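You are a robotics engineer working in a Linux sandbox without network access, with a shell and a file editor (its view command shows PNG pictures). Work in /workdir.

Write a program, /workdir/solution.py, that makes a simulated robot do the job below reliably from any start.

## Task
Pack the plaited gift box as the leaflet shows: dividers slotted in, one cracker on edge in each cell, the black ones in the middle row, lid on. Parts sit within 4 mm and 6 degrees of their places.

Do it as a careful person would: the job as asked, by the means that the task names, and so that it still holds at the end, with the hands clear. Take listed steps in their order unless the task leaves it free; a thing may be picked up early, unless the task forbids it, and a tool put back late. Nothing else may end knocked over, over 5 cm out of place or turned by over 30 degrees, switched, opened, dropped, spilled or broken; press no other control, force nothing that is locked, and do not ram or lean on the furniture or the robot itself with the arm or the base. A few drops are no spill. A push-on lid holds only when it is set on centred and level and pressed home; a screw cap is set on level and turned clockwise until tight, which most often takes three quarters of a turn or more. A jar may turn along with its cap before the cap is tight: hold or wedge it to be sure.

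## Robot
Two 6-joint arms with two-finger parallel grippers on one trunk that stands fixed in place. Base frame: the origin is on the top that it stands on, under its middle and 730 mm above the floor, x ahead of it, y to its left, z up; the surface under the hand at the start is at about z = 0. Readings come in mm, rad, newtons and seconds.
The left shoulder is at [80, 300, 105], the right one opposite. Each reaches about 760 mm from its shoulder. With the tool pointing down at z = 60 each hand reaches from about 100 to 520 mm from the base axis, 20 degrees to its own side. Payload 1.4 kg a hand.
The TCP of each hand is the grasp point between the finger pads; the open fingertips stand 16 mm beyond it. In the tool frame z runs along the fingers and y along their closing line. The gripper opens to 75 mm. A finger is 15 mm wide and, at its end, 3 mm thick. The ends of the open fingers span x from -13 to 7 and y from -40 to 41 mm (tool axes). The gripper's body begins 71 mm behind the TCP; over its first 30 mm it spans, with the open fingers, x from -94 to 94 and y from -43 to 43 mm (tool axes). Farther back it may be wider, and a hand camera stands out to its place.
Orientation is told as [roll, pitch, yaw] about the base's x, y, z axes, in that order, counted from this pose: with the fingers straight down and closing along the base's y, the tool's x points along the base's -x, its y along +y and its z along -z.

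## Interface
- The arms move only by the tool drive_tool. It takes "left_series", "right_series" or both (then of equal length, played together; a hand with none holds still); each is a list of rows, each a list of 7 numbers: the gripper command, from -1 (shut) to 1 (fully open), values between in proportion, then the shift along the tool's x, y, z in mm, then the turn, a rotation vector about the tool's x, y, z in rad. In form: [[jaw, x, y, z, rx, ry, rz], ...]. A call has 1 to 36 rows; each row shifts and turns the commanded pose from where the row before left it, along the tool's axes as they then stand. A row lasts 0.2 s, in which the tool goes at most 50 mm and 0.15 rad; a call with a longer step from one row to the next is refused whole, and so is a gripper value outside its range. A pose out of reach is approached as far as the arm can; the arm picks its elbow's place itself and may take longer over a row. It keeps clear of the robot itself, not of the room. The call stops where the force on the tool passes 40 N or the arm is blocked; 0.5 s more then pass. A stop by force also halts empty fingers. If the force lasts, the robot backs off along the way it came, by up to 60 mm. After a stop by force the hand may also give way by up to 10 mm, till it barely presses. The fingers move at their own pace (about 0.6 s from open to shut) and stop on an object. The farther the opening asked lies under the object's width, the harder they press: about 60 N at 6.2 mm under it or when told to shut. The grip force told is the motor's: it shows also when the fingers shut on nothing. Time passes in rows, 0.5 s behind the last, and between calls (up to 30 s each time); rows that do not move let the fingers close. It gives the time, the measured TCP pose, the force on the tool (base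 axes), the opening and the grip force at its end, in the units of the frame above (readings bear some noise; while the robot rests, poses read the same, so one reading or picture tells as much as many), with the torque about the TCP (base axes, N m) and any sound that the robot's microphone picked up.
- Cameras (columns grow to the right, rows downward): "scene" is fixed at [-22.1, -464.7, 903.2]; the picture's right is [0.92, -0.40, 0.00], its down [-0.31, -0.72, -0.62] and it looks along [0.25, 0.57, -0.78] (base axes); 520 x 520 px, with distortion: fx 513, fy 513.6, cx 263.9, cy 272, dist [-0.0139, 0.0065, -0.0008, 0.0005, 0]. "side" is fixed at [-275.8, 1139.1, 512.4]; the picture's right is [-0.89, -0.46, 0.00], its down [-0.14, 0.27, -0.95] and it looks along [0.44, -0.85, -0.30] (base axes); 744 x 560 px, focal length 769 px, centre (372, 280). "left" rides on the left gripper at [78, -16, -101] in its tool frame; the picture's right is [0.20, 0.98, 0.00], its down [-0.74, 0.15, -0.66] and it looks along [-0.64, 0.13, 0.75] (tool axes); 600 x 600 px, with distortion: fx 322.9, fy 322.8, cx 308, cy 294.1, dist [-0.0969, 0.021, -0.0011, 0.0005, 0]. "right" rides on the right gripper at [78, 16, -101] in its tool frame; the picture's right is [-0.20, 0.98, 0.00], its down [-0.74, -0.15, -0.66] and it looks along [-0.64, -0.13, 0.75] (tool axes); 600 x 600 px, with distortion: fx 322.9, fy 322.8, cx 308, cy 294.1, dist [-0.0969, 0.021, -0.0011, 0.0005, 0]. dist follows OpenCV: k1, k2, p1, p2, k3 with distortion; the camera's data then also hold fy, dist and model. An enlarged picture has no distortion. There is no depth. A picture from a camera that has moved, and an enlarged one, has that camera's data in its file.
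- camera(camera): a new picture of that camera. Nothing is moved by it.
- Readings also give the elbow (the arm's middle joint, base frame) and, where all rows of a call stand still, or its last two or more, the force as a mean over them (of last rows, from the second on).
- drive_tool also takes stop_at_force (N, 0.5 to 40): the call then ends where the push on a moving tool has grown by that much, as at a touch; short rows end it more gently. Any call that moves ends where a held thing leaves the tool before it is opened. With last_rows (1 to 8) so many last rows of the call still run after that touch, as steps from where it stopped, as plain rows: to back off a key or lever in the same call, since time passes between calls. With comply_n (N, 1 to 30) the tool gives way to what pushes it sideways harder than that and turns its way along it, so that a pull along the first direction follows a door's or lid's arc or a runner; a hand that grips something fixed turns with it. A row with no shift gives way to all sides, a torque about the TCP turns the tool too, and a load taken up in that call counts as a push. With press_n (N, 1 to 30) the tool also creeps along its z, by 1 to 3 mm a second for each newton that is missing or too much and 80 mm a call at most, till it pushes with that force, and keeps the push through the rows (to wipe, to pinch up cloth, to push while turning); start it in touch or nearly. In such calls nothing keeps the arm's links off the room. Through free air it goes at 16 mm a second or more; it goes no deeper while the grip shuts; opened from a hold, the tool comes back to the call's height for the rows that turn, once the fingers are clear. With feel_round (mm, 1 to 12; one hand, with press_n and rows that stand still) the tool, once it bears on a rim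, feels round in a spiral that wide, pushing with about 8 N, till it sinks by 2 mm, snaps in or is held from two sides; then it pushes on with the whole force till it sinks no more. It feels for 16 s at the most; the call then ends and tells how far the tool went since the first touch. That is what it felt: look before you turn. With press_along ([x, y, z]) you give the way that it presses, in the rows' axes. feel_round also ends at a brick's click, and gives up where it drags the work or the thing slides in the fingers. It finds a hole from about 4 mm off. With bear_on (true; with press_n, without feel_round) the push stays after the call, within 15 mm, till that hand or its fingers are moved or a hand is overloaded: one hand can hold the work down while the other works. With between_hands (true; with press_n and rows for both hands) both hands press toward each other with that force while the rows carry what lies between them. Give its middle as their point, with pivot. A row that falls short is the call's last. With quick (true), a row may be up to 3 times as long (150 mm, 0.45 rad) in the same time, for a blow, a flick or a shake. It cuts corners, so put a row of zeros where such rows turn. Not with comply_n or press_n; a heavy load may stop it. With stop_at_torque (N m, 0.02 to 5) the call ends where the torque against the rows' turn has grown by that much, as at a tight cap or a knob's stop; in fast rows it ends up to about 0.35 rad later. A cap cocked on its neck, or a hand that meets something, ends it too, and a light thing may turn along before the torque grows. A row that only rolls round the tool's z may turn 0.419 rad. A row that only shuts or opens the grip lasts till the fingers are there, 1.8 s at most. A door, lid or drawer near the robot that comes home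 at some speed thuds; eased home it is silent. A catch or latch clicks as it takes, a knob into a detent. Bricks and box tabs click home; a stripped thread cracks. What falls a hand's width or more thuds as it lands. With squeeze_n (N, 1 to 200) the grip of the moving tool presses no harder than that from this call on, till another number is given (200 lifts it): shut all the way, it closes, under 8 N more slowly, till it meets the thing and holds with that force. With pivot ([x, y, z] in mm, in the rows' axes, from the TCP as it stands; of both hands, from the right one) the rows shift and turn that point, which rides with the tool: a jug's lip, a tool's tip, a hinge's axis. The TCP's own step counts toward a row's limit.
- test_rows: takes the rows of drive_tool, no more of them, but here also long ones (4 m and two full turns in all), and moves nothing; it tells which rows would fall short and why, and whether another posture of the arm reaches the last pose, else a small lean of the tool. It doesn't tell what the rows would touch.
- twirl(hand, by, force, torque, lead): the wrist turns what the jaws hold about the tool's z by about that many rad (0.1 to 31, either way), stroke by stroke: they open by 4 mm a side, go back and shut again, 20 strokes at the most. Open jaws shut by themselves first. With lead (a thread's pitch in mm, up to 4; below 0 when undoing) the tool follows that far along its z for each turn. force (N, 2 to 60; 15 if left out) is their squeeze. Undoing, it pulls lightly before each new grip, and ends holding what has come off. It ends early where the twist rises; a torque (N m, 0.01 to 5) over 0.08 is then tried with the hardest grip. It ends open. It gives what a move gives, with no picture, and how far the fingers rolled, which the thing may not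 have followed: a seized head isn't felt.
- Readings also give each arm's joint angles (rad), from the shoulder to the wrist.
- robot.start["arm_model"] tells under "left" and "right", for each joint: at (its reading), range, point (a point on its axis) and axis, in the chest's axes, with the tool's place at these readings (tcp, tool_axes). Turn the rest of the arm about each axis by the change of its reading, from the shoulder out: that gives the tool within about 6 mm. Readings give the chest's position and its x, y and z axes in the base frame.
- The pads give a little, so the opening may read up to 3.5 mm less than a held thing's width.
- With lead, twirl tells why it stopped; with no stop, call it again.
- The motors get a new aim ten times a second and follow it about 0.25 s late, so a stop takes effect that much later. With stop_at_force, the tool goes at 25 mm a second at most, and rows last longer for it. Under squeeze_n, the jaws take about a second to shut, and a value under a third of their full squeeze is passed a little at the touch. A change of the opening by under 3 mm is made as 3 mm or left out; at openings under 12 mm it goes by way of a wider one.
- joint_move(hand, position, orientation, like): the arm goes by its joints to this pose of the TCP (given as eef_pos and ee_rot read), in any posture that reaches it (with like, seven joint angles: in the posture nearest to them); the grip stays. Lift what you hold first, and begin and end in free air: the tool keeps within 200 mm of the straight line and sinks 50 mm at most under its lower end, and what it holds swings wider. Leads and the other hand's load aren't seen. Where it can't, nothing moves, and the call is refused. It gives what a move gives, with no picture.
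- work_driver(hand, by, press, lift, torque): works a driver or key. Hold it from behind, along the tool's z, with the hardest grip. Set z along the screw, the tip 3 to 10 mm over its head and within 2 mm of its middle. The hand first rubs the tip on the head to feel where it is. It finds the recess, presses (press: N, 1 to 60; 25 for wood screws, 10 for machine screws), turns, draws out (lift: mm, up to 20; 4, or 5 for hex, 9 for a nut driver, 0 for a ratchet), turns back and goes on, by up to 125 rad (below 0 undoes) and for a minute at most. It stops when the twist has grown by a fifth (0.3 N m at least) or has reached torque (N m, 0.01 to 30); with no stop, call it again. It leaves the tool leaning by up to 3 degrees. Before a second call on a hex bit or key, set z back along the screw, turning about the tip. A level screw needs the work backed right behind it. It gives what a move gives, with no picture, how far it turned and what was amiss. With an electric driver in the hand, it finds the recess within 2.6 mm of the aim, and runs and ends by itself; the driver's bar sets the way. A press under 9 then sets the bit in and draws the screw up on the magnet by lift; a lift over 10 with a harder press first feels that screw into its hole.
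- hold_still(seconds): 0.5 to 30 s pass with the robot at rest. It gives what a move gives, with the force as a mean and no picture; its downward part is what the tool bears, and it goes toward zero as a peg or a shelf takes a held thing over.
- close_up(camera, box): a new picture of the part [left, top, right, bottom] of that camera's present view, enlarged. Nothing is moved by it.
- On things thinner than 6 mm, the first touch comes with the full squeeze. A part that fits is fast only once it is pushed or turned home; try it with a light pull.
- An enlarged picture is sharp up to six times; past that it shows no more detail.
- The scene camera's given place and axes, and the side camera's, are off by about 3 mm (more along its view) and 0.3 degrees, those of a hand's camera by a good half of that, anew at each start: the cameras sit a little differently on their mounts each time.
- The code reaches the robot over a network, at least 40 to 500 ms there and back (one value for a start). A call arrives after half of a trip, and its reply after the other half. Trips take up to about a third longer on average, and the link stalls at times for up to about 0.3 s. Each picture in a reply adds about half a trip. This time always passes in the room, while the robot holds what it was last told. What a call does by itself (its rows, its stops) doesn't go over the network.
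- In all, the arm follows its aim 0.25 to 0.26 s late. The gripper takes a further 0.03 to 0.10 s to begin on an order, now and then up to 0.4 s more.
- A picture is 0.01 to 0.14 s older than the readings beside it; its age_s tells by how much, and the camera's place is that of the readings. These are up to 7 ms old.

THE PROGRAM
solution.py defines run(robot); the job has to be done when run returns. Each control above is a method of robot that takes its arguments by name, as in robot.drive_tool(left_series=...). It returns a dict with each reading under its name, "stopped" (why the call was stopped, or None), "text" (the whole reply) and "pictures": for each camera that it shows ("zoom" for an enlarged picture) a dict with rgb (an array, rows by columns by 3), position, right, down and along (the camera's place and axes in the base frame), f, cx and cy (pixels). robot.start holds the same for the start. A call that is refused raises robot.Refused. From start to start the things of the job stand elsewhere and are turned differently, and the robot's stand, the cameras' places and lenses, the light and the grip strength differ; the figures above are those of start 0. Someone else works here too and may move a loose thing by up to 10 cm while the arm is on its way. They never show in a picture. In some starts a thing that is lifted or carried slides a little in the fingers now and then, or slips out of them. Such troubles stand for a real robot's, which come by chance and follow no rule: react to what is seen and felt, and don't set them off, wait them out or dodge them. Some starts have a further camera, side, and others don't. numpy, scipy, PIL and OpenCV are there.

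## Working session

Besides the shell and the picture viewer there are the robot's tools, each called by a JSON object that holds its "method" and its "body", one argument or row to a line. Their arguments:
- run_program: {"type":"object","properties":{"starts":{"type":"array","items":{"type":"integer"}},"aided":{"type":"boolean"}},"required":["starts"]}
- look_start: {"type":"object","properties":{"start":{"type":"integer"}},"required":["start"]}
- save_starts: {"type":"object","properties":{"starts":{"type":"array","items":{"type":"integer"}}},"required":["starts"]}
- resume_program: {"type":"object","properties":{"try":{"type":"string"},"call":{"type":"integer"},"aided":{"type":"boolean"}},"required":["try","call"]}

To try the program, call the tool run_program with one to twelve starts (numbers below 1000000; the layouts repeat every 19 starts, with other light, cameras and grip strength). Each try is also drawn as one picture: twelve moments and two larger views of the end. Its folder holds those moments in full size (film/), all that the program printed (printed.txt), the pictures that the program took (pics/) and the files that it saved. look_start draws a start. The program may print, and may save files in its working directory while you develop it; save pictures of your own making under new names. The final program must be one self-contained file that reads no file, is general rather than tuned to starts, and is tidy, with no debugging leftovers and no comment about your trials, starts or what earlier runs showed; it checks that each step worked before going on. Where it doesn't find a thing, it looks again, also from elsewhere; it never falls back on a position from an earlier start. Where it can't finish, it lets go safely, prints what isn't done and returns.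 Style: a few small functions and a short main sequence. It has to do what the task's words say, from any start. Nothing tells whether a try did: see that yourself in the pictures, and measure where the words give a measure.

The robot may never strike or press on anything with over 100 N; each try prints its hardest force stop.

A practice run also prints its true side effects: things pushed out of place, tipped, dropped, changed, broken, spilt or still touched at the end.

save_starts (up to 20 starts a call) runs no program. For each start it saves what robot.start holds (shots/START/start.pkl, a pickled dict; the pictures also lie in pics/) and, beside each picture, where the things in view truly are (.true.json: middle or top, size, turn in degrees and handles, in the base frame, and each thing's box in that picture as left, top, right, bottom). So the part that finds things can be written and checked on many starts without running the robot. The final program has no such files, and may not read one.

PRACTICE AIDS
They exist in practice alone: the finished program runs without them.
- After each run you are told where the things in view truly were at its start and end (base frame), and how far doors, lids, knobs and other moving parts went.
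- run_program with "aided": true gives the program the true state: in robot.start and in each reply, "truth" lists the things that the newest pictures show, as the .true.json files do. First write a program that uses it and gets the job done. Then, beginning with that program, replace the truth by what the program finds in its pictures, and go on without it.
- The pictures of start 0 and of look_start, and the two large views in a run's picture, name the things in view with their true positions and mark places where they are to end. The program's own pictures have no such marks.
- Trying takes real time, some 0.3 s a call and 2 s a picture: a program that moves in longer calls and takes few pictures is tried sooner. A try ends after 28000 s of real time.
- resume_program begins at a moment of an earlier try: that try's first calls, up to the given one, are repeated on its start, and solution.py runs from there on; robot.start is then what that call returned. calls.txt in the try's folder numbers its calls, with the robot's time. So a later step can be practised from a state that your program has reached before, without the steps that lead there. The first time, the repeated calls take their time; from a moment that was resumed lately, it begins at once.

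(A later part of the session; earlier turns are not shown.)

{"method": "run_program", "body": {
  "starts": [0]
}}

```text
start 0: the program ran to its end; ended at 104 s after 130 calls; force stops 3, the hardest at 43 N; side effects: none; picture: runs/006_start0/film.png
truly, at the start (base frame, mm): plaited lid middle [433.0, -148.0, 36.0], turned -78.0 degrees; long cream divider middle [449.0, 294.0, 27.0], turned -95.0 degrees; long cream divider middle [487.0, 290.0, 27.0], turned -95.0 degrees; short brown divider middle [411.0, 297.0, 27.0], turned -95.0 degrees; black fried cracker middle [149.0, 237.0, 38.0], turned -73.0 degrees; yellow fried cracker middle [202.0, 254.0, 38.0], turned -73.0 degrees; pink fried cracker middle [255.0, 271.0, 38.0], turned -73.0 degrees; pink fried cracker middle [134.0, -159.0, 38.0], turned -60.0 degrees; black fried cracker middle [183.0, -131.0, 38.0], turned -60.0 degrees; yellow fried cracker middle [231.0, -102.0, 38.0], turned -60.0 degrees; slotted block middle [449.0, 294.0, 9.0], turned -95.0 degrees; orange crank wheel middle [308.0, 445.0, 23.0], turned -90.0 degrees; cooling stand middle [202.0, 254.0, 17.0], turned -73.0 degrees; clear lid middle [445.0, 490.0, 13.0], turned -90.0 degrees; brass bush middle [235.0, 470.0, 5.0], turned -90.0 degrees; plaited gift box middle [290.0, 70.0, 32.0], turned -90.0 degrees
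truly, at the end (base frame, mm): plaited lid middle [433.0, -148.0, 36.0], turned -78.0 degrees; long cream divider middle [306.0, 71.0, 32.0], turned -90.0 degrees; long cream divider middle [271.0, 68.0, 55.0], turned -91.0 degrees; short brown divider middle [289.0, 68.0, 54.0], turned -1.0 degrees; black fried cracker middle [149.0, 237.0, 38.0], turned -73.0 degrees; yellow fried cracker middle [202.0, 254.0, 38.0], turned -73.0 degrees; pink fried cracker middle [255.0, 271.0, 38.0], turned -73.0 degrees; pink fried cracker middle [134.0, -159.0, 38.0], turned -60.0 degrees; black fried cracker middle [183.0, -131.0, 38.0], turned -60.0 degrees; yellow fried cracker middle [231.0, -102.0, 38.0], turned -60.0 degrees; plaited gift box middle [289.0, 71.0, 32.0], turned -90.0 degrees; cooling stand middle [202.0, 254.0, 17.0], turned -73.0 degrees; cooling stand middle [183.0, -131.0, 17.0], turned -60.0 degrees; slotted block middle [452.0, 294.0, 9.0], turned -95.0 degrees; leaflet middle [639.0, 70.0, 133.0], turned -90.0 degrees; orange crank wheel middle [308.0, 445.0, 23.0], turned -90.0 degrees
  0. ]
   fit 051 short          sc 0.57 n 57 d [-0.2  0.   0.2] [ 0.  -0.1  0. ]
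   hold [ 0.9 -1.8 -1.8  0.5 -0.5 -0.3]
ERR [ 0.2  1.2 50.  -1.  -1.6 -0.2] -> 25
  l t91 n5 sum [ 4.4 -3.2 24.3] at [281.6  70.6 103.6] F [-1.9, 4.1, 27.6] op 2.0 60.1  
   fit 052 box            sc 0.23 n 1144 d [ 0.5 -0.5 -2.7] [ 0.5  0.7 -0. ]
   fit 052 short          sc 0.57 n 57 d [-0.   0.1  0.2] [ 0.  -0.1 -0. ]
   hold [ 1.  -1.8 -2.   0.5 -0.4 -0.3]
ERR [ 1.   1.4 49.4 -1.  -1.9 -0.4] -> 12
  l t93 n8 sum [ 7.2 -4.3 36.3] at [280.1  76.3 112.8] F [0.3, 1.1, 1.8] op 2.0 60.1 stopped in row 6 (left hand): the force on the tool passed its limit at 43 N (the readings are from after the stop); the commanded pose is now the measured one 
   fit 053 box            sc 0.21 n 1173 d [-1.2  1.1  2.3] [-0.6 -0.9  0.1]
   fit 053 short          sc 0.60 n 60 d [ 0.   0.1 -0.7] [ 0.   1.3 -0.1]
   hold [ 0.9 -2.  -1.3  0.5 -1.7 -0.2]
ERR [-3.3  7.9 51.4  0.2  0.6 -0.9] -> 4
  l t96 n10 sum [  7.7 -10.4  46.4] at [282.1  71.8  96.5] F [-2.0, 4.8, 24.6] op 2.0 59.8  
   fit 054 box            sc 0.24 n 1085 d [ 1.7 -0.   0.3] [0.5 0.4 0. ]
   fit 054 short          sc 0.50 n 52 d [-0.6 -0.1 -0.3] [0.  0.2 0.1]
   hold [ 1.5 -1.9 -1.   0.4 -1.9 -0.3]
ERR [-0.3  1.9 39.9 -1.5 -1.2 -0.5] -> 0
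  l t98 n8 sum [ 8.1 -5.  38.7] at [278.6  73.8 101. ] F [-0.3, 0.5, 1.7] op 2.0 59.7 stopped in row 7 (left hand): the force on the tool passed its limit at 43 N (the readings are from after the stop); the commanded pose is now the measured one 
   fit 055 box            sc 0.23 n 1103 d [-0.9  0.5 -1.2] [-0.6 -0.5 -0.1]
   fit 055 short          sc 0.50 n 57 d [ 0.1 -0.   0.2] [-0.1  0.2 -0.1]
   hold [ 1.5 -1.9 -1.2  0.5 -2.1 -0.3]
ERR [-3.2  5.5 44.2 -0.8 -0.3 -0.4] -> -2
  l t101 n10 sum [ 7.5 -8.1 45.4] at [278.4  74.   93.5] F [-4.4, 6.1, 28.2] op 2.0 59.9  
   fit 056 box            sc 0.24 n 1092 d [ 0.4  2.2 -3.5] [0.8 0.7 0.1]
   fit 056 short          sc 0.46 n 53 d [-0.1 -0.  -0.1] [0.1 0.2 0.1]
   hold [ 1.5 -1.9 -1.   0.4 -2.3 -0.3]
ERR [-2.2  1.1 41.  -1.7 -1.3 -0.7]
  l t102 n1 sum [0. 0. 0.] at [285.1  65.3  60.9] F [0.8, 0.3, 7.2] op 14.0 0.0  
  l t103 n3 sum [-14.    3.7 -58.2] at [283.4  64.4 108.8] F [1.0, -0.8, 0.2] op 14.0 0.0  
   fit 057 box            sc 0.21 n 1142 d [-1.5  1.6  4.6] [-0.7 -0.9 -0.1]
   fit 057 short          sc 0.03 n 106 d [-0.   0.2  0.4] [-0.2  0.  -0. ]
  l t104 n2 sum [ -7.    1.9 -29.1] at [283.2  63.2 131. ] F [-0.5, 0.9, -1.5] op 14.0 0.0
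```

```bash
cd /workdir/runs/006_start0; grep -v hold printed.txt | head -75 | cut -c1-150
```

```text
== long1
  l t1 n1 sum [0. 0. 0.] at [392.3 296.1 114. ] F [-0.7, -0.1, -0.2] op 26.4 0.0  
  l t6 n19 sum [-31.4  57.2  -9. ] at [449.7 307.2 122. ] F [-1.8, 0.9, -1.6] op 26.4 0.1  
   fit 001 block          sc 0.56 n 590 d [12.  -2.3 -5. ] [-0.8  3.8 -1.2]
  l t7 n2 sum [ 2.3  6.1 43.7] at [449.9 306.4  84.6] F [0.5, 0.9, 1.0] op 26.4 0.1  
   fit 002 block          sc 0.62 n 447 d [-2.4  0.2 -1. ] [-0.3 -0.5  0. ]
   fit 002 long1          sc 0.70 n 152 d [ 0.  -0.   0.1] [-0.1 -0.  -0. ]
  l t8 n4 sum [ 4.3  0.4 29.7] at [451.1 304.8  55.9] F [0.0, 0.4, 1.1] op 26.4 0.1  
   fit 003 block          sc 0.63 n 383 d [-0.2 -0.9  0.1] [ 0.1 -0.1 -0.1]
  l t9 n1 sum [ 1.9 -0.8  8.8] at [450.  306.5  47.2] F [0.4, 1.1, 1.3] op 26.4 0.0  
   fit 004 block          sc 0.63 n 363 d [-0.4  0.9  0.2] [0.1 0.  0.1]
grasp err [-0.6  0.1 -0.1 -0.1 -0.1  0.2]
  l t10 n1 sum [0. 0. 0.] at [449.7 304.9  45.9] F [0.2, -0.4, 0.2] op 2.0 59.7  
   fit 005 block          sc 0.57 n 271 d [-0.2 -0.2 -0.5] [-0.2 -0.7 -0.2]
  l t12 n4 sum [ -5.2  -1.8 -29.5] at [449.2 306.3  69.5] F [-1.6, -0.2, -0.1] op 2.0 60.2  
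  l t13 n2 sum [ -8.7  -3.6 -49.1] at [447.7 305.7 119.2] F [-1.9, -0.4, -0.6] op 2.0 60.5  
   fit 006 long1          sc 0.72 n 75 d [ 0.3  0.8 -2.5] [0.7 0.3 0.1]
  l t15 n10 sum [-229.1 -125.4   40.9] at [307.4  80.  128.2] F [2.3, -2.5, 0.3] op 2.0 59.8  
   fit 007 box            sc 0.40 n 673 d [8.4 6.4 4.4] [2.  2.  0.5]
   fit 007 long1          sc 0.57 n 73 d [ 0.2 -0.2 -1.1] [-0.  -0.3  0.1]
ERR [11.7 -3.9 81.4  2.2 -2.5 -0.8] -> 60
  l t17 n5 sum [13.2  6.2 18.6] at [305.5  80.  108.8] F [-2.1, 1.4, -0.7] op 2.0 60.5  
   fit 008 box            sc 0.41 n 744 d [ 1.2 -0.4 -0.5] [0.3 0.5 0. ]
   fit 008 long1          sc 0.50 n 73 d [ 0.1 -0.1 -0.6] [0. 0. 0.]
ERR [ 0.6 -0.8 63.8  0.7 -0.6 -0.1] -> 50
  l t18 n3 sum [ 2.   2.4 13.4] at [305.3  80.7  96.1] F [-1.0, -0.1, -1.6] op 2.0 60.1  
   fit 009 box            sc 0.42 n 772 d [-1.1 -1.1  1.2] [0.2 0.1 0.1]
   fit 009 long1          sc 0.37 n 72 d [-0.   0.  -0.2] [ 0.  -0.1 -0. ]
ERR [-1.3  0.1 49.1  0.1 -0.1 -0. ] -> 50
  l t19 n1 sum [-1.5 -0.2 -0.7] at [306.2  81.1  95. ] F [-0.6, 0.1, -0.3] op 2.0 59.4  
   fit 010 box            sc 0.42 n 714 d [-4.6 -0.2 -0. ] [-0.  -1.6 -0.1]
   fit 010 long1          sc 0.37 n 72 d [-0.  -0.1 -0.2] [ 0.  -0.1  0. ]
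ERR [-1.3  1.1 48.4 -1.6 -0.   0. ] -> 44
  l t20 n2 sum [-0.8 -1.7  4.7] at [307.   79.8  88.4] F [1.6, -1.4, -0.6] op 2.0 60.5  
   fit 011 box            sc 0.44 n 704 d [-1.  -0.   0.6] [-0.2 -0.7  0.1]
   fit 011 long1          sc 0.37 n 71 d [ 0.1 -0.  -0.2] [0.1 0.1 0. ]
ERR [-0.4 -0.8 41.3 -1.6  0.4 -0.1] -> 40
  l t21 n1 sum [ 0.1 -0.1  1.4] at [305.4  80.   85.4] F [1.9, -2.3, 0.4] op 2.0 60.2  
   fit 012 box            sc 0.43 n 645 d [ 0.3 -0.7 -0.5] [ 0.2  0.  -0.2]
   fit 012 long1          sc 0.35 n 69 d [0. 0. 0.] [-0.1  0.2 -0. ]
ERR [-0.5 -0.9 40.3  0.  -0.   0.3] -> 34
  l t23 n2 sum [0.3 1.2 6.3] at [305.6  80.4  82.5] F [-0.2, -0.2, 0.3] op 2.0 60.2  
   fit 013 box            sc 0.44 n 648 d [-0.4 -0.4 -0.1] [0.1 0.1 0.3]
   fit 013 long1          sc 0.34 n 67 d [ 0.   0.  -0.1] [ 0.  -0.1 -0. ]
ERR [-0.4 -0.6 37.2  0.2 -0.3  0.1] -> 25
  l t24 n3 sum [ 0.9  1.4 12. ] at [306.1  80.5  72.2] F [-0.5, 0.4, 0.9] op 2.0 59.6  
   fit 014 box            sc 0.44 n 640 d [ 0.2  0.5 -0.5] [-0.2 -0.2 -0.3]
   fit 014 long1          sc 0.41 n 63 d [ 0.   0.  -0.1] [ 0.1 -0.1 -0. ]
ERR [-0.5 -0.4 26.6 -0.1  0.   0. ] -> 12
  l t25 n3 sum [ 1.4  1.  14.5] at [306.1  80.2  57.8] F [-0.4, 1.8, 0.5] op 2.0 60.2  
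   fit 015 box            sc 0.45 n 598 d [-0.1 -0.2 -0.1] [-0.  -0.1 -0.1]
   fit 015 long1          sc 0.40 n 59 d [-0.1  0.1  0.1] [-0.1 -0.1  0. ]
ERR [-0.6 -0.3 12.2 -0.3  0.2 -0. ] -> 4
  l t26 n2 sum [0.6 0.6 8.2] at [306.9  81.1  50.9] F [-2.0, 1.4, 3.3] op 2.0 60.3  
   fit 016 box            sc 0.46 n 583 d [ 0.4  0.7 -0.3] [-0.1 -0.1  0.2]
   fit 016 long1          sc 0.40 n 55 d [ 0.1 -0.   0.1] [-0. -0.  0.]
ERR [-0.7 -0.5  5.2 -0.4  0.3 -0.1] -> 0
  l t28 n2 sum [0.1 0.5 5.2] at [305.4  80.3  50.8] F [-0.4, 0.2, 3.2] op 2.0 59.9  
   fit 017 box            sc 0.46 n 581 d [-0.2 -0.2  0. ] [ 0.   0.  -0.1]
   fit 017 long1          sc 0.41 n 54 d [-0.5 -0.1  0. ] [-0.   0.1  0. ]
ERR [-0.2 -0.4  5.1  0.4  0.2 -0.1] -> -2
  l t29 n2 sum [0.8 0.9 7. ] at [306.2  80.9  50.6] F [-0.3, -0.6, 10.7] op 2.0 59.7  
   fit 018 box            sc 0.46 n 581 d [ 0.4  0.5 -0.2] [-0.1  0.1  0. ]
   fit 018 long1          sc 0.38 n 55 d [0.2 0.1 0. ] [-0.1 -0.1  0. ]
ERR [-0.3 -0.2  5.   0.4  0.1 -0.1]
  l t30 n1 sum [0. 0. 0.] at [303.5  82.2  51.7] F [-0.5, -0.4, -0.3] op 14.0 0.0  
  l t31 n3 sum [ -7.2  -3.1 -59.5] at [308.4  78.4  91.3] F [-0.9, 1.2, -0.8] op 14.0 0.0  
   fit 019 box            sc 0.44 n 645 d [-0.7 -0.3  1.9] [0.6 0.3 0.2]
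   fit 019 long1          sc 0.39 n 105 d [-0.  -0.4 -0.3] [-0.2 -0.1  0. ]
  l t33 n2 sum [ -3.8  -1.3 -29.7] at [309.9  76.8 120.5] F [-0.1, -0.3, -0.7] op 14.0 0.0  
== long2
  l t34 n1 sum [0. 0. 0.] at [309.7  76.5 120.8] F [0.1, -0.3, 0.3] op 26.0 0.1  
  l t36 n9 sum [230.3 165.6 -35.4] at [454.3 217.9 128.3] F [-0.6, 0.7, -0.2] op 26.0 0.0  
   fit 020 block          sc 0.66 n 231 d [-5.  -1.1 -2.2] [-2.  -0.9 -0.6]
  l t37 n4 sum [87.7 23.7 32.9] at [487.6 304.   84.6] F [-0.7, 0.6, 0.6] op 26.0 0.1  
```

```bash
cd /workdir; ls; ls dev; cat dev/p1_geom.py dev/p2_models.py
```

```text
dev
pics
runs
shots
solution.py
start0
c4.pkl
c5.pkl
dbg.py
ex1.py
ex2.py
ex3.py
fit0.py
fit1.py
kin.py
models0.py
mont.py
mv0.py
p1_geom.py
p2_models.py
p3_vision.py
p4_arm.py
t1.py
t2.py
t3.py
t4.py
t5.py
t6.py
t7.py
vt.py
"""Packs the plaited gift box: long dividers, short divider, black, yellow and pink crackers, lid.

Every thing has a small model of coloured convex parts. The scene camera finds the things; the hand
camera fits the same models before each grip and while a part is lowered, because the arm's own
readings are too rough for the slots. Lengths are in mm, angles in rad, poses are 4 x 4 matrices.
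"""
import itertools

import cv2
import numpy as np
from scipy.ndimage import gaussian_filter1d
from scipy.spatial import ConvexHull
from scipy.spatial.transform import Rotation

inv = np.linalg.inv
norm = np.linalg.norm


class Trouble(Exception):
    """A step did not work out."""


# ---------------------------------------------------------------- poses

def frame(shift=(0, 0, 0), turn=(0, 0, 0)):
    pose = np.eye(4)
    pose[:3, :3] = cv2.Rodrigues(np.array(turn, float))[0]
    pose[:3, 3] = shift
    return pose


def upright(shift, yaw):
    return frame(shift, (0, 0, yaw))


def above(pose, height):
    return frame((0, 0, height)) @ pose


def turn_of(pose):
    return Rotation.from_matrix(pose[:3, :3]).as_rotvec()


def yaw_of(pose):
    return np.arctan2(pose[1, 0], pose[0, 0])


def levelled(pose, height=0.0):
    return upright((*pose[:2, 3], height), yaw_of(pose))


def mapped(pose, points):
    return np.asarray(points, float) @ pose[:3, :3].T + pose[:3, 3]


HALF_TURN = upright((0, 0, 0), np.pi)
DOWN = frame(turn=(0, np.pi, 0))


# ---------------------------------------------------------------- models of the things

# Colours are log(red / green), log(green / blue) and a quarter of log(green).
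COLOUR = {name: np.array(value) for name, value in dict(
    table=(0.25, 0.22, 1.12), straw=(0.14, 0.42, 1.28), red=(0.85, 0.20, 1.02), cream=(0.05, 0.11, 1.30),
    brown=(0.42, 0.45, 1.18), oak=(0.30, 0.36, 1.13), black=(0.35, 0.03, 0.95), yellow=(0.15, 0.55, 1.30),
    pink=(0.50, 0.12, 1.25)).items()}


class Shape:
    """Convex parts with their colours, and points along their edges and round their red tiles."""

    def __init__(self, parts, tiles=()):
        self.corners = np.vstack([corners for corners, _ in parts])
        self.parts, edges = [], []
        for corners, colour in parts:
            hull = ConvexHull(corners)
            planes = hull.equations.round(5) + 0.0
            self.parts.append((np.unique(planes, axis=0).astype(np.float32), COLOUR[colour]))
            edges += [(*corners[np.intersect1d(hull.simplices[i], hull.simplices[j])], np.zeros(3))
                      for i, row in enumerate(hull.neighbors) for j in row
                      if j > i and planes[i, :3] @ planes[j, :3] < 0.99]
        edges += [(tile[i - 1], tile[i], (tile[i - 2] - tile[i - 1]) / 2) for tile in tiles for i in range(4)]
        marks = []
        for a, b, inward in edges:
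            count = max(1, int(norm(b - a) / (5 if inward.any() else 3)))
            marks += [(a + (b - a) * (i + 0.5) / count, (b - a) / norm(b - a), inward) for i in range(count)]
        self.points, self.tangents, self.inward = np.array(marks).transpose(1, 0, 2)


class Thing:
    def __init__(self, name, shape, pose=None):
        self.name, self.shape, self.pose = name, shape, pose

    def corners(self):
        return mapped(self.pose, self.shape.corners)


def cuboid(x, y, z):
    return np.array(list(itertools.product(x, y, z)), float)


def slab(a, b, z):
    return cuboid((-a, a), (-b, b), z)


def walls(a, b, thick, z):
    return [wall for s in (-1, 1) for wall in (cuboid((-a, a), (s * b, s * (b - thick)), z),
                                               cuboid((s * a, s * (a - thick)), (-b, b), z))]


def plate(outline, half=1.5):
    return np.array([(x, y, z) for x, z in outline for y in (-half, half)], float)


def painted(colour, solids):
    return [(solid, colour) for solid in solids]


def red_tiles(corner, across, up, columns, rows, phase=1):
    """The whole red tiles of a twill panel: the third strip from each side; on walls only the level ones."""
    spans = [(i, j, 2, 1) for j in (2, rows - 3) for i in range(columns - 1) if (i - j) % 4 == phase]
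    if rows > 8:
        spans = [span for span in spans if 2 < span[0] < columns - 4]
        spans += [(i, j, 1, 2) for i in (2, columns - 3) for j in range(3, rows - 4) if (i - j + 1) % 4 == phase]
    steps = np.array([np.divide(across, columns), np.divide(up, rows)])
    return [corner + np.array([(i, j), (i + w, j), (i + w, j + h), (i, j + h)]) @ steps for i, j, w, h in spans]


def wall_tiles(a, b, thick, z, columns, inside=False):
    """Red tiles on the outer or the inner faces of four walls."""
    x, y, up = (thick - a, thick - b, z[1] - z[0]) if inside else (a, b, z[1] - z[0])
    return [tile for s in (-1, 1) for tile in
            red_tiles((-a * s, -y * s, z[0]), (2 * a * s, 0, 0), (0, 0, up), columns[0], 8)
            + red_tiles((-x * s, (b - thick) * s, z[0]), (0, 2 * (thick - b) * s, 0), (0, 0, up), columns[1], 8)]


FLOOR, LEDGE, RIM, RADIUS = 9.5, 40.5, 58.0, 33.0
BOX = Shape(painted('straw', walls(83, 55, 4, (6, RIM)) + walls(88, 60, 5, (LEDGE - 5, LEDGE))
                    + [slab(82, 54, (6, FLOOR))]) + painted('oak', [slab(104.5, 78, (0, 6))]),
            red_tiles((-83, -55, FLOOR), (166, 0, 0), (0, 110, 0), 28, 18, phase=3)
            + wall_tiles(83, 55, 4, (6, RIM), (28, 17)) + wall_tiles(83, 55, 4, (6, RIM), (28, 17), inside=True))
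LID = Shape(painted('straw', [slab(87, 59, (0, 46.5)), slab(38.5, 8, (59, 71))]
                    + [cuboid((22 * s, 34 * s), (-6, 6), (46.5, 59)) for s in (-1, 1)]),
            red_tiles((-87, -59, 46.5), (174, 0, 0), (0, 118, 0), 29, 20) + wall_tiles(87, 59, 3, (0, 44.5), (29, 19)))
LONG = Shape(painted('cream', [plate([(2, 0), (75, 0), (78, 3), (78, 41), (75, 44), (5, 44), (2, 40)]) * (s, 1, 1)
                               for s in (-1, 1)] + [slab(2, 1.5, (0, 22))]))
SHORT = Shape(painted('brown', [plate([(-50, 22), (50, 22), (50, 41), (47, 44), (-47, 44), (-50, 41)]),
                                slab(15.5, 1.5, (0, 22))]
                      + [plate([(19.5, 0), (47, 0), (50, 3), (50, 22), (19.5, 22)]) * (s, 1, 1) for s in (-1, 1)]))
BLOCK = Shape(painted('oak', [slab(50, 55, (0, 17))]))
STAND = Shape(painted('straw', walls(40, 71.5, 3.5, (0, 34)) + [slab(39, 70, (0, 5))]
                      + [slab(39, 1.5, (0, 34)) + (0, y, 0) for y in (-42, -14, 14, 42)]))
CIRCLE = [(32 * np.cos(a), 32 * np.sin(a)) for a in np.arange(0.5, 12) * np.pi / 6]
CRACKER = {colour: Shape([(plate(CIRCLE, 10.5), colour)]) for colour in ('black', 'yellow', 'pink')}
```

```bash
cd /workdir; cat dev/p3_vision.py dev/p4_arm.py
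```

```text
# ---------------------------------------------------------------- seeing

def camera_pose(picture):
    pose = frame(picture['position'])
    pose[:3, :3] = Rotation.from_matrix(np.c_[picture['right'], picture['down'], picture['along']]).as_matrix()
    return pose


class View:
    """A picture in the colours of COLOUR, its camera, and a mask of what the robot hides."""

    def __init__(self, picture):
        self.pose = camera_pose(picture)
        self.lens = np.array([[picture['f'], 0, picture['cx'] - 0.5],
                              [0, picture.get('fy', picture['f']), picture['cy'] - 0.5], [0, 0, 1]])
        logs = np.log(cv2.GaussianBlur(picture['rgb'].astype(np.float32), (0, 0), 0.7) + 6)
        self.colours = logs @ np.float32([[1, 0, 0], [-1, 1, 0.25], [0, -1, 0]])
        self.clear = np.ones(logs.shape[:2], np.uint8)

    def pixels(self, points):
        seen = (points - self.pose[:3, 3]) @ (self.pose[:3, :3] @ self.lens.T)
        return seen[..., :2] / np.maximum(seen[..., 2:], 1.0)

    def rays(self, pixels):
        return np.c_[pixels, np.ones(len(pixels))] @ inv(self.lens).T @ self.pose[:3, :3].T

    def hide(self, solids):
        for corners in solids:
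            cv2.fillConvexPoly(self.clear, cv2.convexHull(self.pixels(corners).clip(-9e3, 9e3).astype(np.int32)), 0)

    def shows(self, pixels):
        return pick(self.clear, pixels, cv2.INTER_NEAREST, cv2.BORDER_CONSTANT) > 0


def pick(image, pixels, blend=cv2.INTER_LINEAR, border=cv2.BORDER_REPLICATE):
    grid = pixels.astype(np.float32).reshape(len(pixels), -1, 2)
    return cv2.remap(image, grid, None, blend, borderMode=border).reshape(pixels.shape[:-1] + image.shape[2:])


def cast(view, things, pixels):
    """Depth and colour that the models give at these pixels."""
    rays = view.rays(pixels)
    depth = np.full(len(rays), np.inf, np.float32)
    colour = np.tile(COLOUR['table'], (len(rays), 1))
    for thing in things:
        axes = thing.pose[:3, :3]
        eye, local = (view.pose[:3, 3] - thing.pose[:3, 3]) @ axes, (rays @ axes).T.astype(np.float32)
        for planes, paint in thing.shape.parts:
            slope = planes[:, :3] @ local + np.float32(1e-9)
            cross = -(planes[:, :3] @ eye + planes[:, 3]).astype(np.float32)[:, None] / slope
            entries = np.where(slope < 0, cross, 0)
            entry = entries.max(0)
            hit = np.flatnonzero((entry > 0) & (entry < np.where(slope > 0, cross, np.inf).min(0)) & (entry < depth))
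            depth[hit], colour[hit] = entry[hit], paint
            colour[hit, 2] += 0.1 * (planes[entries[:, hit].argmax(0), :3] @ axes[2] - 1)
    return depth, colour


def visible_edges(view, group, others):
    """Edge points of the group that should show: place, pixel, tangent, normal and the colour step across."""
    points = np.vstack([mapped(thing.pose, thing.shape.points) for thing in group])
    tangents = np.vstack([thing.shape.tangents @ thing.pose[:3, :3].T for thing in group])
    inward = np.vstack([thing.shape.inward @ thing.pose[:3, :3].T for thing in group])
    pixels, things = view.pixels(points), [*group, *others]
    keep = view.shows(pixels)
    keep[keep] = cast(view, things, pixels[keep])[0] > (points[keep] - view.pose[:3, 3]) @ view.pose[:3, 2] - 1
    points, pixels, inward = points[keep], pixels[keep], inward[keep]
    along = view.pixels(points + tangents[keep]) - pixels
    normal = along[:, ::-1] * (1, -1) / (norm(along, axis=1, keepdims=True) + 1e-9)
    step = cast(view, things, pixels + 1.2 * normal)[1] - cast(view, things, pixels - 1.2 * normal)[1]
    side = ((view.pixels(points + inward) - pixels) * normal).sum(1, keepdims=True)
    step = np.where(inward.any(1, keepdims=True), np.sign(side) * (abs(side) > 1) * (COLOUR['red'] - COLOUR['straw']), step)
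    keep = norm(step, axis=1) > 0.05
    return points[keep], pixels[keep], along[keep], normal[keep], step[keep]


def edge_profiles(view, pixels, along, normal, step, reach):
    """Across each edge point: offsets, the size of the expected colour step there, and how like it that is."""
    offsets = np.arange(-reach - 1, reach + 1.1, 0.5)
    line = pixels[:, None] + normal[:, None] * offsets[:, None]
    colours = sum(pick(view.colours, line + shift * along[:, None]) for shift in (-0.7, 0, 0.7)) / 3
    change, size = colours[:, 4:] - colours[:, :-4], norm(step, axis=1, keepdims=True)
    strength = np.einsum('nkc,nc->nk', change, step / size).clip(0)
    likeness = np.tanh(2 * strength / np.maximum(size, 0.15)) * strength ** 2 / ((change ** 2).sum(2) + 1e-5)
    return offsets[2:-2], strength, likeness * view.shows(line[:, 2:-2])


def search_edges(offsets, likeness, gain, done, blurs):
    """The best of many small pose changes, each drawn toward the edges near it."""
    rows, squares = np.arange(len(gain)), np.einsum('ni,nj->nij', gain, gain).reshape(-1, 36)
    trials = np.random.default_rng(0).normal(size=(2000, 6)) * 0.8
    for blur, count in zip(blurs, (50, 20, 8)):
        mass = gaussian_filter1d(likeness, 2 * blur, axis=1, mode='constant') + 1e-6
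        middle = gaussian_filter1d(likeness * offsets, 2 * blur, axis=1, mode='constant') / mass
        for _ in range(12):
            index = np.rint((trials @ gain.T - offsets[0]) * 2).astype(int).clip(0, len(offsets) - 1)
            index = index[np.argsort(-mass[rows, index].sum(1))[:count]]
            weight, hold = mass[rows, index] / mass[rows, index].mean(1, keepdims=True), 4 * blur ** 2
            trials = np.linalg.solve((weight @ squares).reshape(-1, 6, 6) + hold * np.eye(6),
                                     ((weight * middle[rows, index]) @ gain - hold * done)[..., None])[..., 0]
    return trials[0]


def settle_edges(offsets, strength, likeness, gain, done):
    """The pose change that lays the edge points on the nearest peaks, by robust least squares."""
    before, here, after = strength[:, :-2], strength[:, 1:-1], strength[:, 2:]
    peak = (here >= after) & (here > before)
    places = offsets[1:-1] + 0.25 * peak * (after - before) / np.maximum(2 * here - after - before, 1e-6)
    change, rows = np.zeros(6), np.arange(len(gain))
    for width in np.repeat(np.geomspace(offsets[-1] / 2, 0.7, 4), 3):
        weights = (likeness[:, 1:-1] * peak / (1 + ((places - (gain @ change)[:, None]) / width) ** 2)) ** 2
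        best = weights.argmax(1)
        weighted = gain * weights[rows, best, None]
        change = np.linalg.solve(weighted.T @ gain + np.eye(6), places[rows, best] @ weighted - done)
    return change


def fit(view, group, others, pivot, spread, reaches=(25, 6, 3), blurs=(5, 3, 1.5)):
    """Lays the group's edges on the picture. Returns the motion that does so and a score from 0 to 1.

    spread is how far the group may be off, as shifts and turns along the axes of pivot.
    """
    def motion(amount):
        return pivot @ frame(*(amount * spread).reshape(2, 3)) @ inv(pivot)

    done, score = np.zeros(6), 0.0
    for reach in reaches:
        now = motion(done)
        moved = [Thing(thing.name, thing.shape, now @ thing.pose) for thing in group]
        points, pixels, along, normal, step = visible_edges(view, moved, others)
        if len(points) < 12:
            return now, 0.0
        offsets, strength, likeness = edge_profiles(view, pixels, along, normal, step, reach)
        weight = np.minimum(norm(step, axis=1, keepdims=True) / 0.25, 1)
        likeness = likeness * weight
        gain = np.array([((view.pixels(mapped(motion(done + nudge) @ inv(now), points)) - pixels) * normal).sum(1)
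                         for nudge in 0.01 * np.eye(6)]).T / 0.01
        change = (search_edges(offsets, likeness, gain, done, blurs) if reach > 8
                  else settle_edges(offsets, strength, likeness, gain, done))
        near = abs(offsets - (gain @ change)[:, None]) <= (blurs[-1] if reach > 8 else 0.75)
        done, score = done + change, (likeness * near).max(1).sum() / weight.sum()
    return motion(done), score


# ---------------------------------------------------------------- arms

JOINT_RANGE = np.array([(-2.5, -1.53, 0.3, -1.53, 0.04, -2.05), (2.5, 2.05, 3.05, 1.53, 3.10, 2.05)])
UPPER_ARM, FOREARM, ELBOW_BEND, WRIST, TOOL_REACH = 264.0, 252.3, 1.811, 74.0, np.array([-44, 0, -166.3])
FINGER = np.array([(4, 0, 17), (-14, 0, 17), (4, 4, 17), (-14, 4, 17), (11, 0, -20), (11, 13, -20),
                   (-90, 0, -60), (-90, 26, -60), (11, 0, -66), (11, 26, -66)], float)
PALM = cuboid((-100, 16), (-62, 62), (-130, -60))


class Arm:
    """One arm. Its poses are true ones: the readings plus the error that its camera last measured."""

    def __init__(self, robot, side):
        self.robot, self.side, self.reply = robot, side, robot.start
        self.base = np.array([60, 300 if side == 'left' else -300, 105.0])
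        self.mount = inv(self.reading()) @ camera_pose(robot.start['pictures'][side])
        self.error, self.jaw = np.eye(4), 1.0

    def reading(self):
        pose = frame(self.reply[self.side + '_eef_pos'])
        pose[:3, :3] = Rotation.from_euler('xyz', self.reply[self.side + '_ee_rot']).as_matrix()
        return pose @ DOWN

    def corrected(self, pose, error):
        return frame(pose[:3, 3]) @ error @ frame(-pose[:3, 3]) @ pose

    def pose(self):
        return self.corrected(self.reading(), self.error)

    def to_reading(self, pose):
        return self.corrected(pose, frame(-self.error[:3, 3], -turn_of(self.error)))

    def correct(self, motion):
        """Takes note that the hand truly is at motion @ pose."""
        true, read = motion @ self.pose(), self.reading()
        self.error = frame(true[:3, 3] - read[:3, 3], turn_of(true @ inv(read)))

    def opening(self):
        return self.reply[self.side + '_opening']

    def links(self, q):
        """Poses of the shoulder, elbow, wrist and tool at these joint angles."""
        shoulder = upright(self.base, q[0]) @ frame((20, 0, 0), (0, q[1], 0))
        elbow = shoulder @ frame((0, 0, UPPER_ARM), (0, q[2] - ELBOW_BEND, 0))
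        wrist = elbow @ frame((FOREARM, 0, 0), (0, q[3] + ELBOW_BEND - np.pi, 0))
        roll = wrist @ frame((0, 0, -WRIST), (q[4] - np.pi / 2, 0, 0)) @ upright((0, 0, 0), q[5])
        return shoulder, elbow, wrist, roll @ frame(TOOL_REACH) @ DOWN

    def joints(self, reading):
        """Joint angles for a reading; beyond its reach the elbow comes out straight, outside its range."""
        centre = mapped(reading, TOOL_REACH) - self.base
        swivel = np.arctan2(centre[1], centre[0])
        axes = upright((0, 0, 0), -swivel) @ reading @ DOWN
        pitch = np.arctan2(axes[0, 2], axes[2, 2])
        out, up = norm(centre[:2]) - 20 + WRIST * np.sin(pitch), centre[2] + WRIST * np.cos(pitch)
        span = np.hypot(out, up)
        a, b = (np.arccos(np.clip((p * p + span * span - r * r) / (2 * p * span), -1, 1))
                for p, r in ((UPPER_ARM, FOREARM), (FOREARM, UPPER_ARM)))
        shoulder, elbow = np.arctan2(out, up) - a, a + b + ELBOW_BEND - np.pi / 2
        return np.array([swivel, shoulder, elbow, pitch + np.pi - shoulder - elbow,
                         np.arccos(np.clip(axes[1, 2], -1, 1)), np.arctan2(axes[1, 0], axes[1, 1])])

    def margin(self, pose):
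        """How far the joints stay from their ends at this pose."""
        q = self.joints(self.to_reading(pose))
        return min((q - JOINT_RANGE[0]).min(), (JOINT_RANGE[1] - q).min())

    def hand_solids(self):
        finger = FINGER + (0, self.opening() / 2, 0)
        return [mapped(self.pose(), solid + grown) for solid in (finger, finger * (1, -1, 1), PALM)
                for grown in ((0, -2, 2), (0, 2, 2))]

    def arm_solids(self):
        spots = [self.base - (0, 0, 70)] + [link[:3, 3] for link in self.links(self.joints(self.reading()))]
        spots[-1] = mapped(self.reading(), (-44, 0, -90))
        cube = slab(36, 36, (-36, 36))
        return [np.vstack([a + cube, b + cube]) for a, b in zip(spots, spots[1:])] + self.hand_solids()

    def drive(self, rows, **options):
        """Plays rows of shifts and turns; tells whether they ran through."""
        rows = [[self.jaw, *map(float, row)] for row in rows]
        for first in range(0, len(rows), 36):
            self.reply = self.robot.drive_tool(**{self.side + '_series': rows[first:first + 36]}, **options)
            if self.reply['stopped']:
                return False
        return True

    def follow(self, readings, stride, **options):
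        rows, last = [], self.reading()
        for reading in readings:
            change, last = inv(last) @ reading, reading
            shift, turn = change[:3, 3], turn_of(change)
            count = int(max(norm(shift) / stride, norm(turn) / 0.13)) + 1
            rows += [np.r_[shift @ frame(turn=turn * i / count)[:3, :3], turn] / count for i in range(count)]
        return self.drive(rows, **options)

    def line(self, *poses, stride=25, **options):
        return self.follow([self.to_reading(pose) for pose in poses], stride, **options)

    def swing(self, pose):
        """Goes to a pose with all joints turning evenly."""
        start, end = self.joints(self.reading()), self.joints(self.to_reading(pose))
        shares = np.linspace(0, 1, int(abs(end - start).max() / 0.09) + 2)[1:]
        return self.follow([self.links(start + (end - start) * share)[-1] for share in shares], 45)

    def set_jaws(self, width, squeeze=200):
        self.jaw = float(np.clip(width / 37.5 - 1, -1, 1))
        self.drive(np.zeros((1, 6)), squeeze_n=squeeze)

    def look(self, points=None):
        """A view from the hand camera, enlarged round the given points."""
        box = (0, 0, 600, 600)
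        if points is not None:
            lens = self.robot.start['pictures'][self.side]
            seen = mapped(inv(self.pose() @ self.mount), points)
            pixels = (seen[:, :2] / np.maximum(seen[:, 2:], 1) * lens['f'] + (lens['cx'], lens['cy'])).clip(0, 600)
            half = np.clip(np.ptp(pixels, axis=0).max() / 2 + 20, 100, 300)
            middle = ((pixels.min(0) + pixels.max(0)) / 2).clip(half, 600 - half)
            box = (*(middle - half), *(middle + half))
        view = View(self.robot.close_up(camera=self.side, box=[int(edge) for edge in box])['pictures']['zoom'])
        view.pose = self.pose() @ self.mount
        view.hide(self.hand_solids())
        return view
```

```bash
cd /workdir; cat dev/dbg.py dev/ex3.py
```

```text
# ---- development hooks
import pickle as _pk, time as _tm
np.set_printoptions(precision=1,suppress=True,linewidth=200)
_N=[0]; _ROBOT=[None]
_vinit=View.__init__
def _v2(self,p):
    _vinit(self,p); self.rgb=p['rgb']; _N[0]+=1; self.n=_N[0]; self.draw=p['rgb'][:,:,::-1].copy(); self.k=0
View.__init__=_v2
def _names():
    d={id(v):k for k,v in globals().items() if isinstance(v,Shape)}; d.update({id(v):'C'+k for k,v in CRACKER.items()}); return d
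_fit=fit
def fit(view,group,others,pivot,spread,*a,**k):
    M,sc=_fit(view,group,others,pivot,spread,*a,**k)
    if getattr(fit,'quiet',False): return M,sc
    D=inv(pivot)@M@pivot; moved=[Thing(t.name,t.shape,M@t.pose) for t in group]
    pts=visible_edges(view,moved,others)[1]
    print('   fit %03d %-14s sc %.2f n %d d'%(view.n,group[0].name[:14],sc,len(pts)),D[:3,3],np.degrees(turn_of(D)))
    if view.k==0:
        e=cv2.morphologyEx(view.clear,cv2.MORPH_GRADIENT,np.ones((2,2),np.uint8))>0; view.draw[e]=(0,0,255)
    for u in pts: cv2.circle(view.draw,(int(u[0]*16),int(u[1]*16)),12,[(255,255,0),(0,255,0),(255,0,255)][view.k%3],-1,cv2.LINE_AA,4)
    view.k+=1; cv2.imwrite('v%03d.jpg'%view.n,view.draw,[1,85]); nm=_names()
    pk=lambda L:[(t.name,nm[id(t.shape)],t.pose) for t in L]
    _pk.dump(dict(n=view.n,pose=view.pose,lens=view.lens,clear=np.packbits(view.clear),group=pk(group),others=pk(others),pivot=pivot,spread=spread,a=a,k=k,M=M,sc=sc,png=cv2.imencode('.png',view.rgb)[1] if view.k==1 else None),open('fits.pkl','ab'))
    return M,sc
_drive=Arm.drive
def _d2(self,rows,**o):
    ok=_drive(self,rows,**o); r=self.reply; s=self.side
    print('  %s t%.0f n%d'%(s[0],r['clock'],len(rows)),'sum',np.sum(rows,0)[:3],'at',self.pose()[:3,3],'F',r[s+'_wrist_force'],'op',r[s+'_opening'],r[s+'_grasp_force'],r['stopped'] or '',[v for k,v in r.items() if 'sound' in k or 'hear' in k] or '')
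    return ok
Arm.drive=_d2
def truth(robot):
    return robot.camera(camera='scene').get('truth')
def scene_shot(robot,name,P,half=130,cam='scene'):
    p=robot.start['pictures'][cam] if cam in robot.start['pictures'] else None
    x=(np.array(P)-p['position'])@np.c_[p['right'],p['down'],p['along']]; u=x[:2]/x[2]*p['f']+[p['cx'],p['cy']]; r=half/x[2]*p['f']
    q=robot.close_up(camera=cam,box=[int(v) for v in (u[0]-r,u[1]-r,u[0]+r,u[1]+r)]); cv2.imwrite(name+'.png',q['pictures']['zoom']['rgb'][:,:,::-1]); return q

def grasp(x,z,tilt,flip=0): return upright((x,0,z),flip)@frame(turn=(0,-tilt,0))@DOWN
HAND=np.array([8,8,8,.04,.04,.04]); FINE=np.array([3,3,3,.02,.02,.02])
def err(a,b):
    D=inv(b)@a; return np.r_[D[:3,3],np.degrees(turn_of(D))]
def run(robot):
    L=Arm(robot,'left'); box=Thing('box',BOX,upright((290,70,0),-np.pi/2)); bp=upright((449,294,0),np.radians(-95))
    block=Thing('block',BLOCK,bp); d1=Thing('long1',LONG,bp@frame((0,0,5))); d2=Thing('long2',LONG,bp@frame((0,38,5))); d3=Thing('short',SHORT,bp@frame((0,-38,5)))
    all_=[box,block,d1,d2,d3]; inblock=[block,d1,d2,d3]; inbox=[box]
    rest=lambda g:[t for t in all_ if t not in g]
    def fix(group,spread,reaches=(25,6,3),view=None,zoom=True):
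        v=view or L.look(np.vstack([t.corners() for t in group]) if zoom else None); M,sc=fit(v,group,rest(group),frame(v.pose[:3,3]),spread,reaches); L.correct(inv(M)); v.pose=L.pose()@L.mount; return v
    for part,G,goal in[(d1,grasp(-12,42,.15),frame((0,17.5,FLOOR))),(d2,grasp(-12,42,.15),frame((0,-17.5,FLOOR))),(d3,grasp(-6,47,.2),upright((0,0,FLOOR),np.pi/2))]:
        print('==',part.name); goal=box.pose@goal
        L.set_jaws(26); L.swing(above(part.pose@G,75)); fix(inblock,HAND,(50,6,3),zoom=False)
        L.line(above(part.pose@G,35)); v=fix(inblock,FINE)
        M,sc=fit(v,[part],rest([part]),part.pose,np.array([3,.5,.3,.02,.003,.005]),(10,4,3)); part.pose=M@part.pose
        L.line(above(part.pose@G,8),stride=10); fix(inblock,FINE); L.line(part.pose@G,stride=10); fix(inblock,FINE); print('grasp err',err(L.pose(),part.pose@G))
        L.set_jaws(0); fix([t for t in inblock if t is not part],FINE); hold=inv(L.pose())@part.pose; inblock.remove(part)
        L.line(above(L.pose(),30),stride=10); L.line(above(L.pose(),50))
        def inhand(v):
            nonlocal hold
            part.pose=L.pose()@hold; M,sc=fit(v,[part],rest([part]),L.pose(),np.array([3,1.5,3,.015,.04,.015]),(15,5,3)); part.pose=M@part.pose; hold=inv(L.pose())@part.pose; print('   hold',err(inv(hold),G))
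        inhand(L.look(mapped(L.pose()@hold,part.shape.corners)))
        L.swing(above(goal,75)@inv(hold))
        for k,h in enumerate([60,50,50,44,40,34,25,12,4,0,-2]):
            part.pose=L.pose()@hold; v=fix(inbox,HAND if k==0 else FINE,(40,6,3) if k==0 else (15,5,3)); inhand(v); print('ERR',err(part.pose,goal),'->',h)
            L.line(above(goal,h)@inv(hold),stride=5)
        part.pose=L.pose()@hold; v=fix(inbox,FINE); inhand(v); print('ERR',err(part.pose,goal))
        scene_shot(robot,'seat_'+part.name,(290,70,40))
        L.set_jaws(14); L.line(above(L.pose(),60)); part.pose=goal; v=fix(inbox,FINE); inbox.append(part)
        M,sc=fit(v,[part],rest([part]),part.pose,np.array([1,1,3,.02,.02,.01]),(10,4,3))
        L.line(above(L.pose(),30))
    scene_shot(robot,'end',(290,70,40))
```

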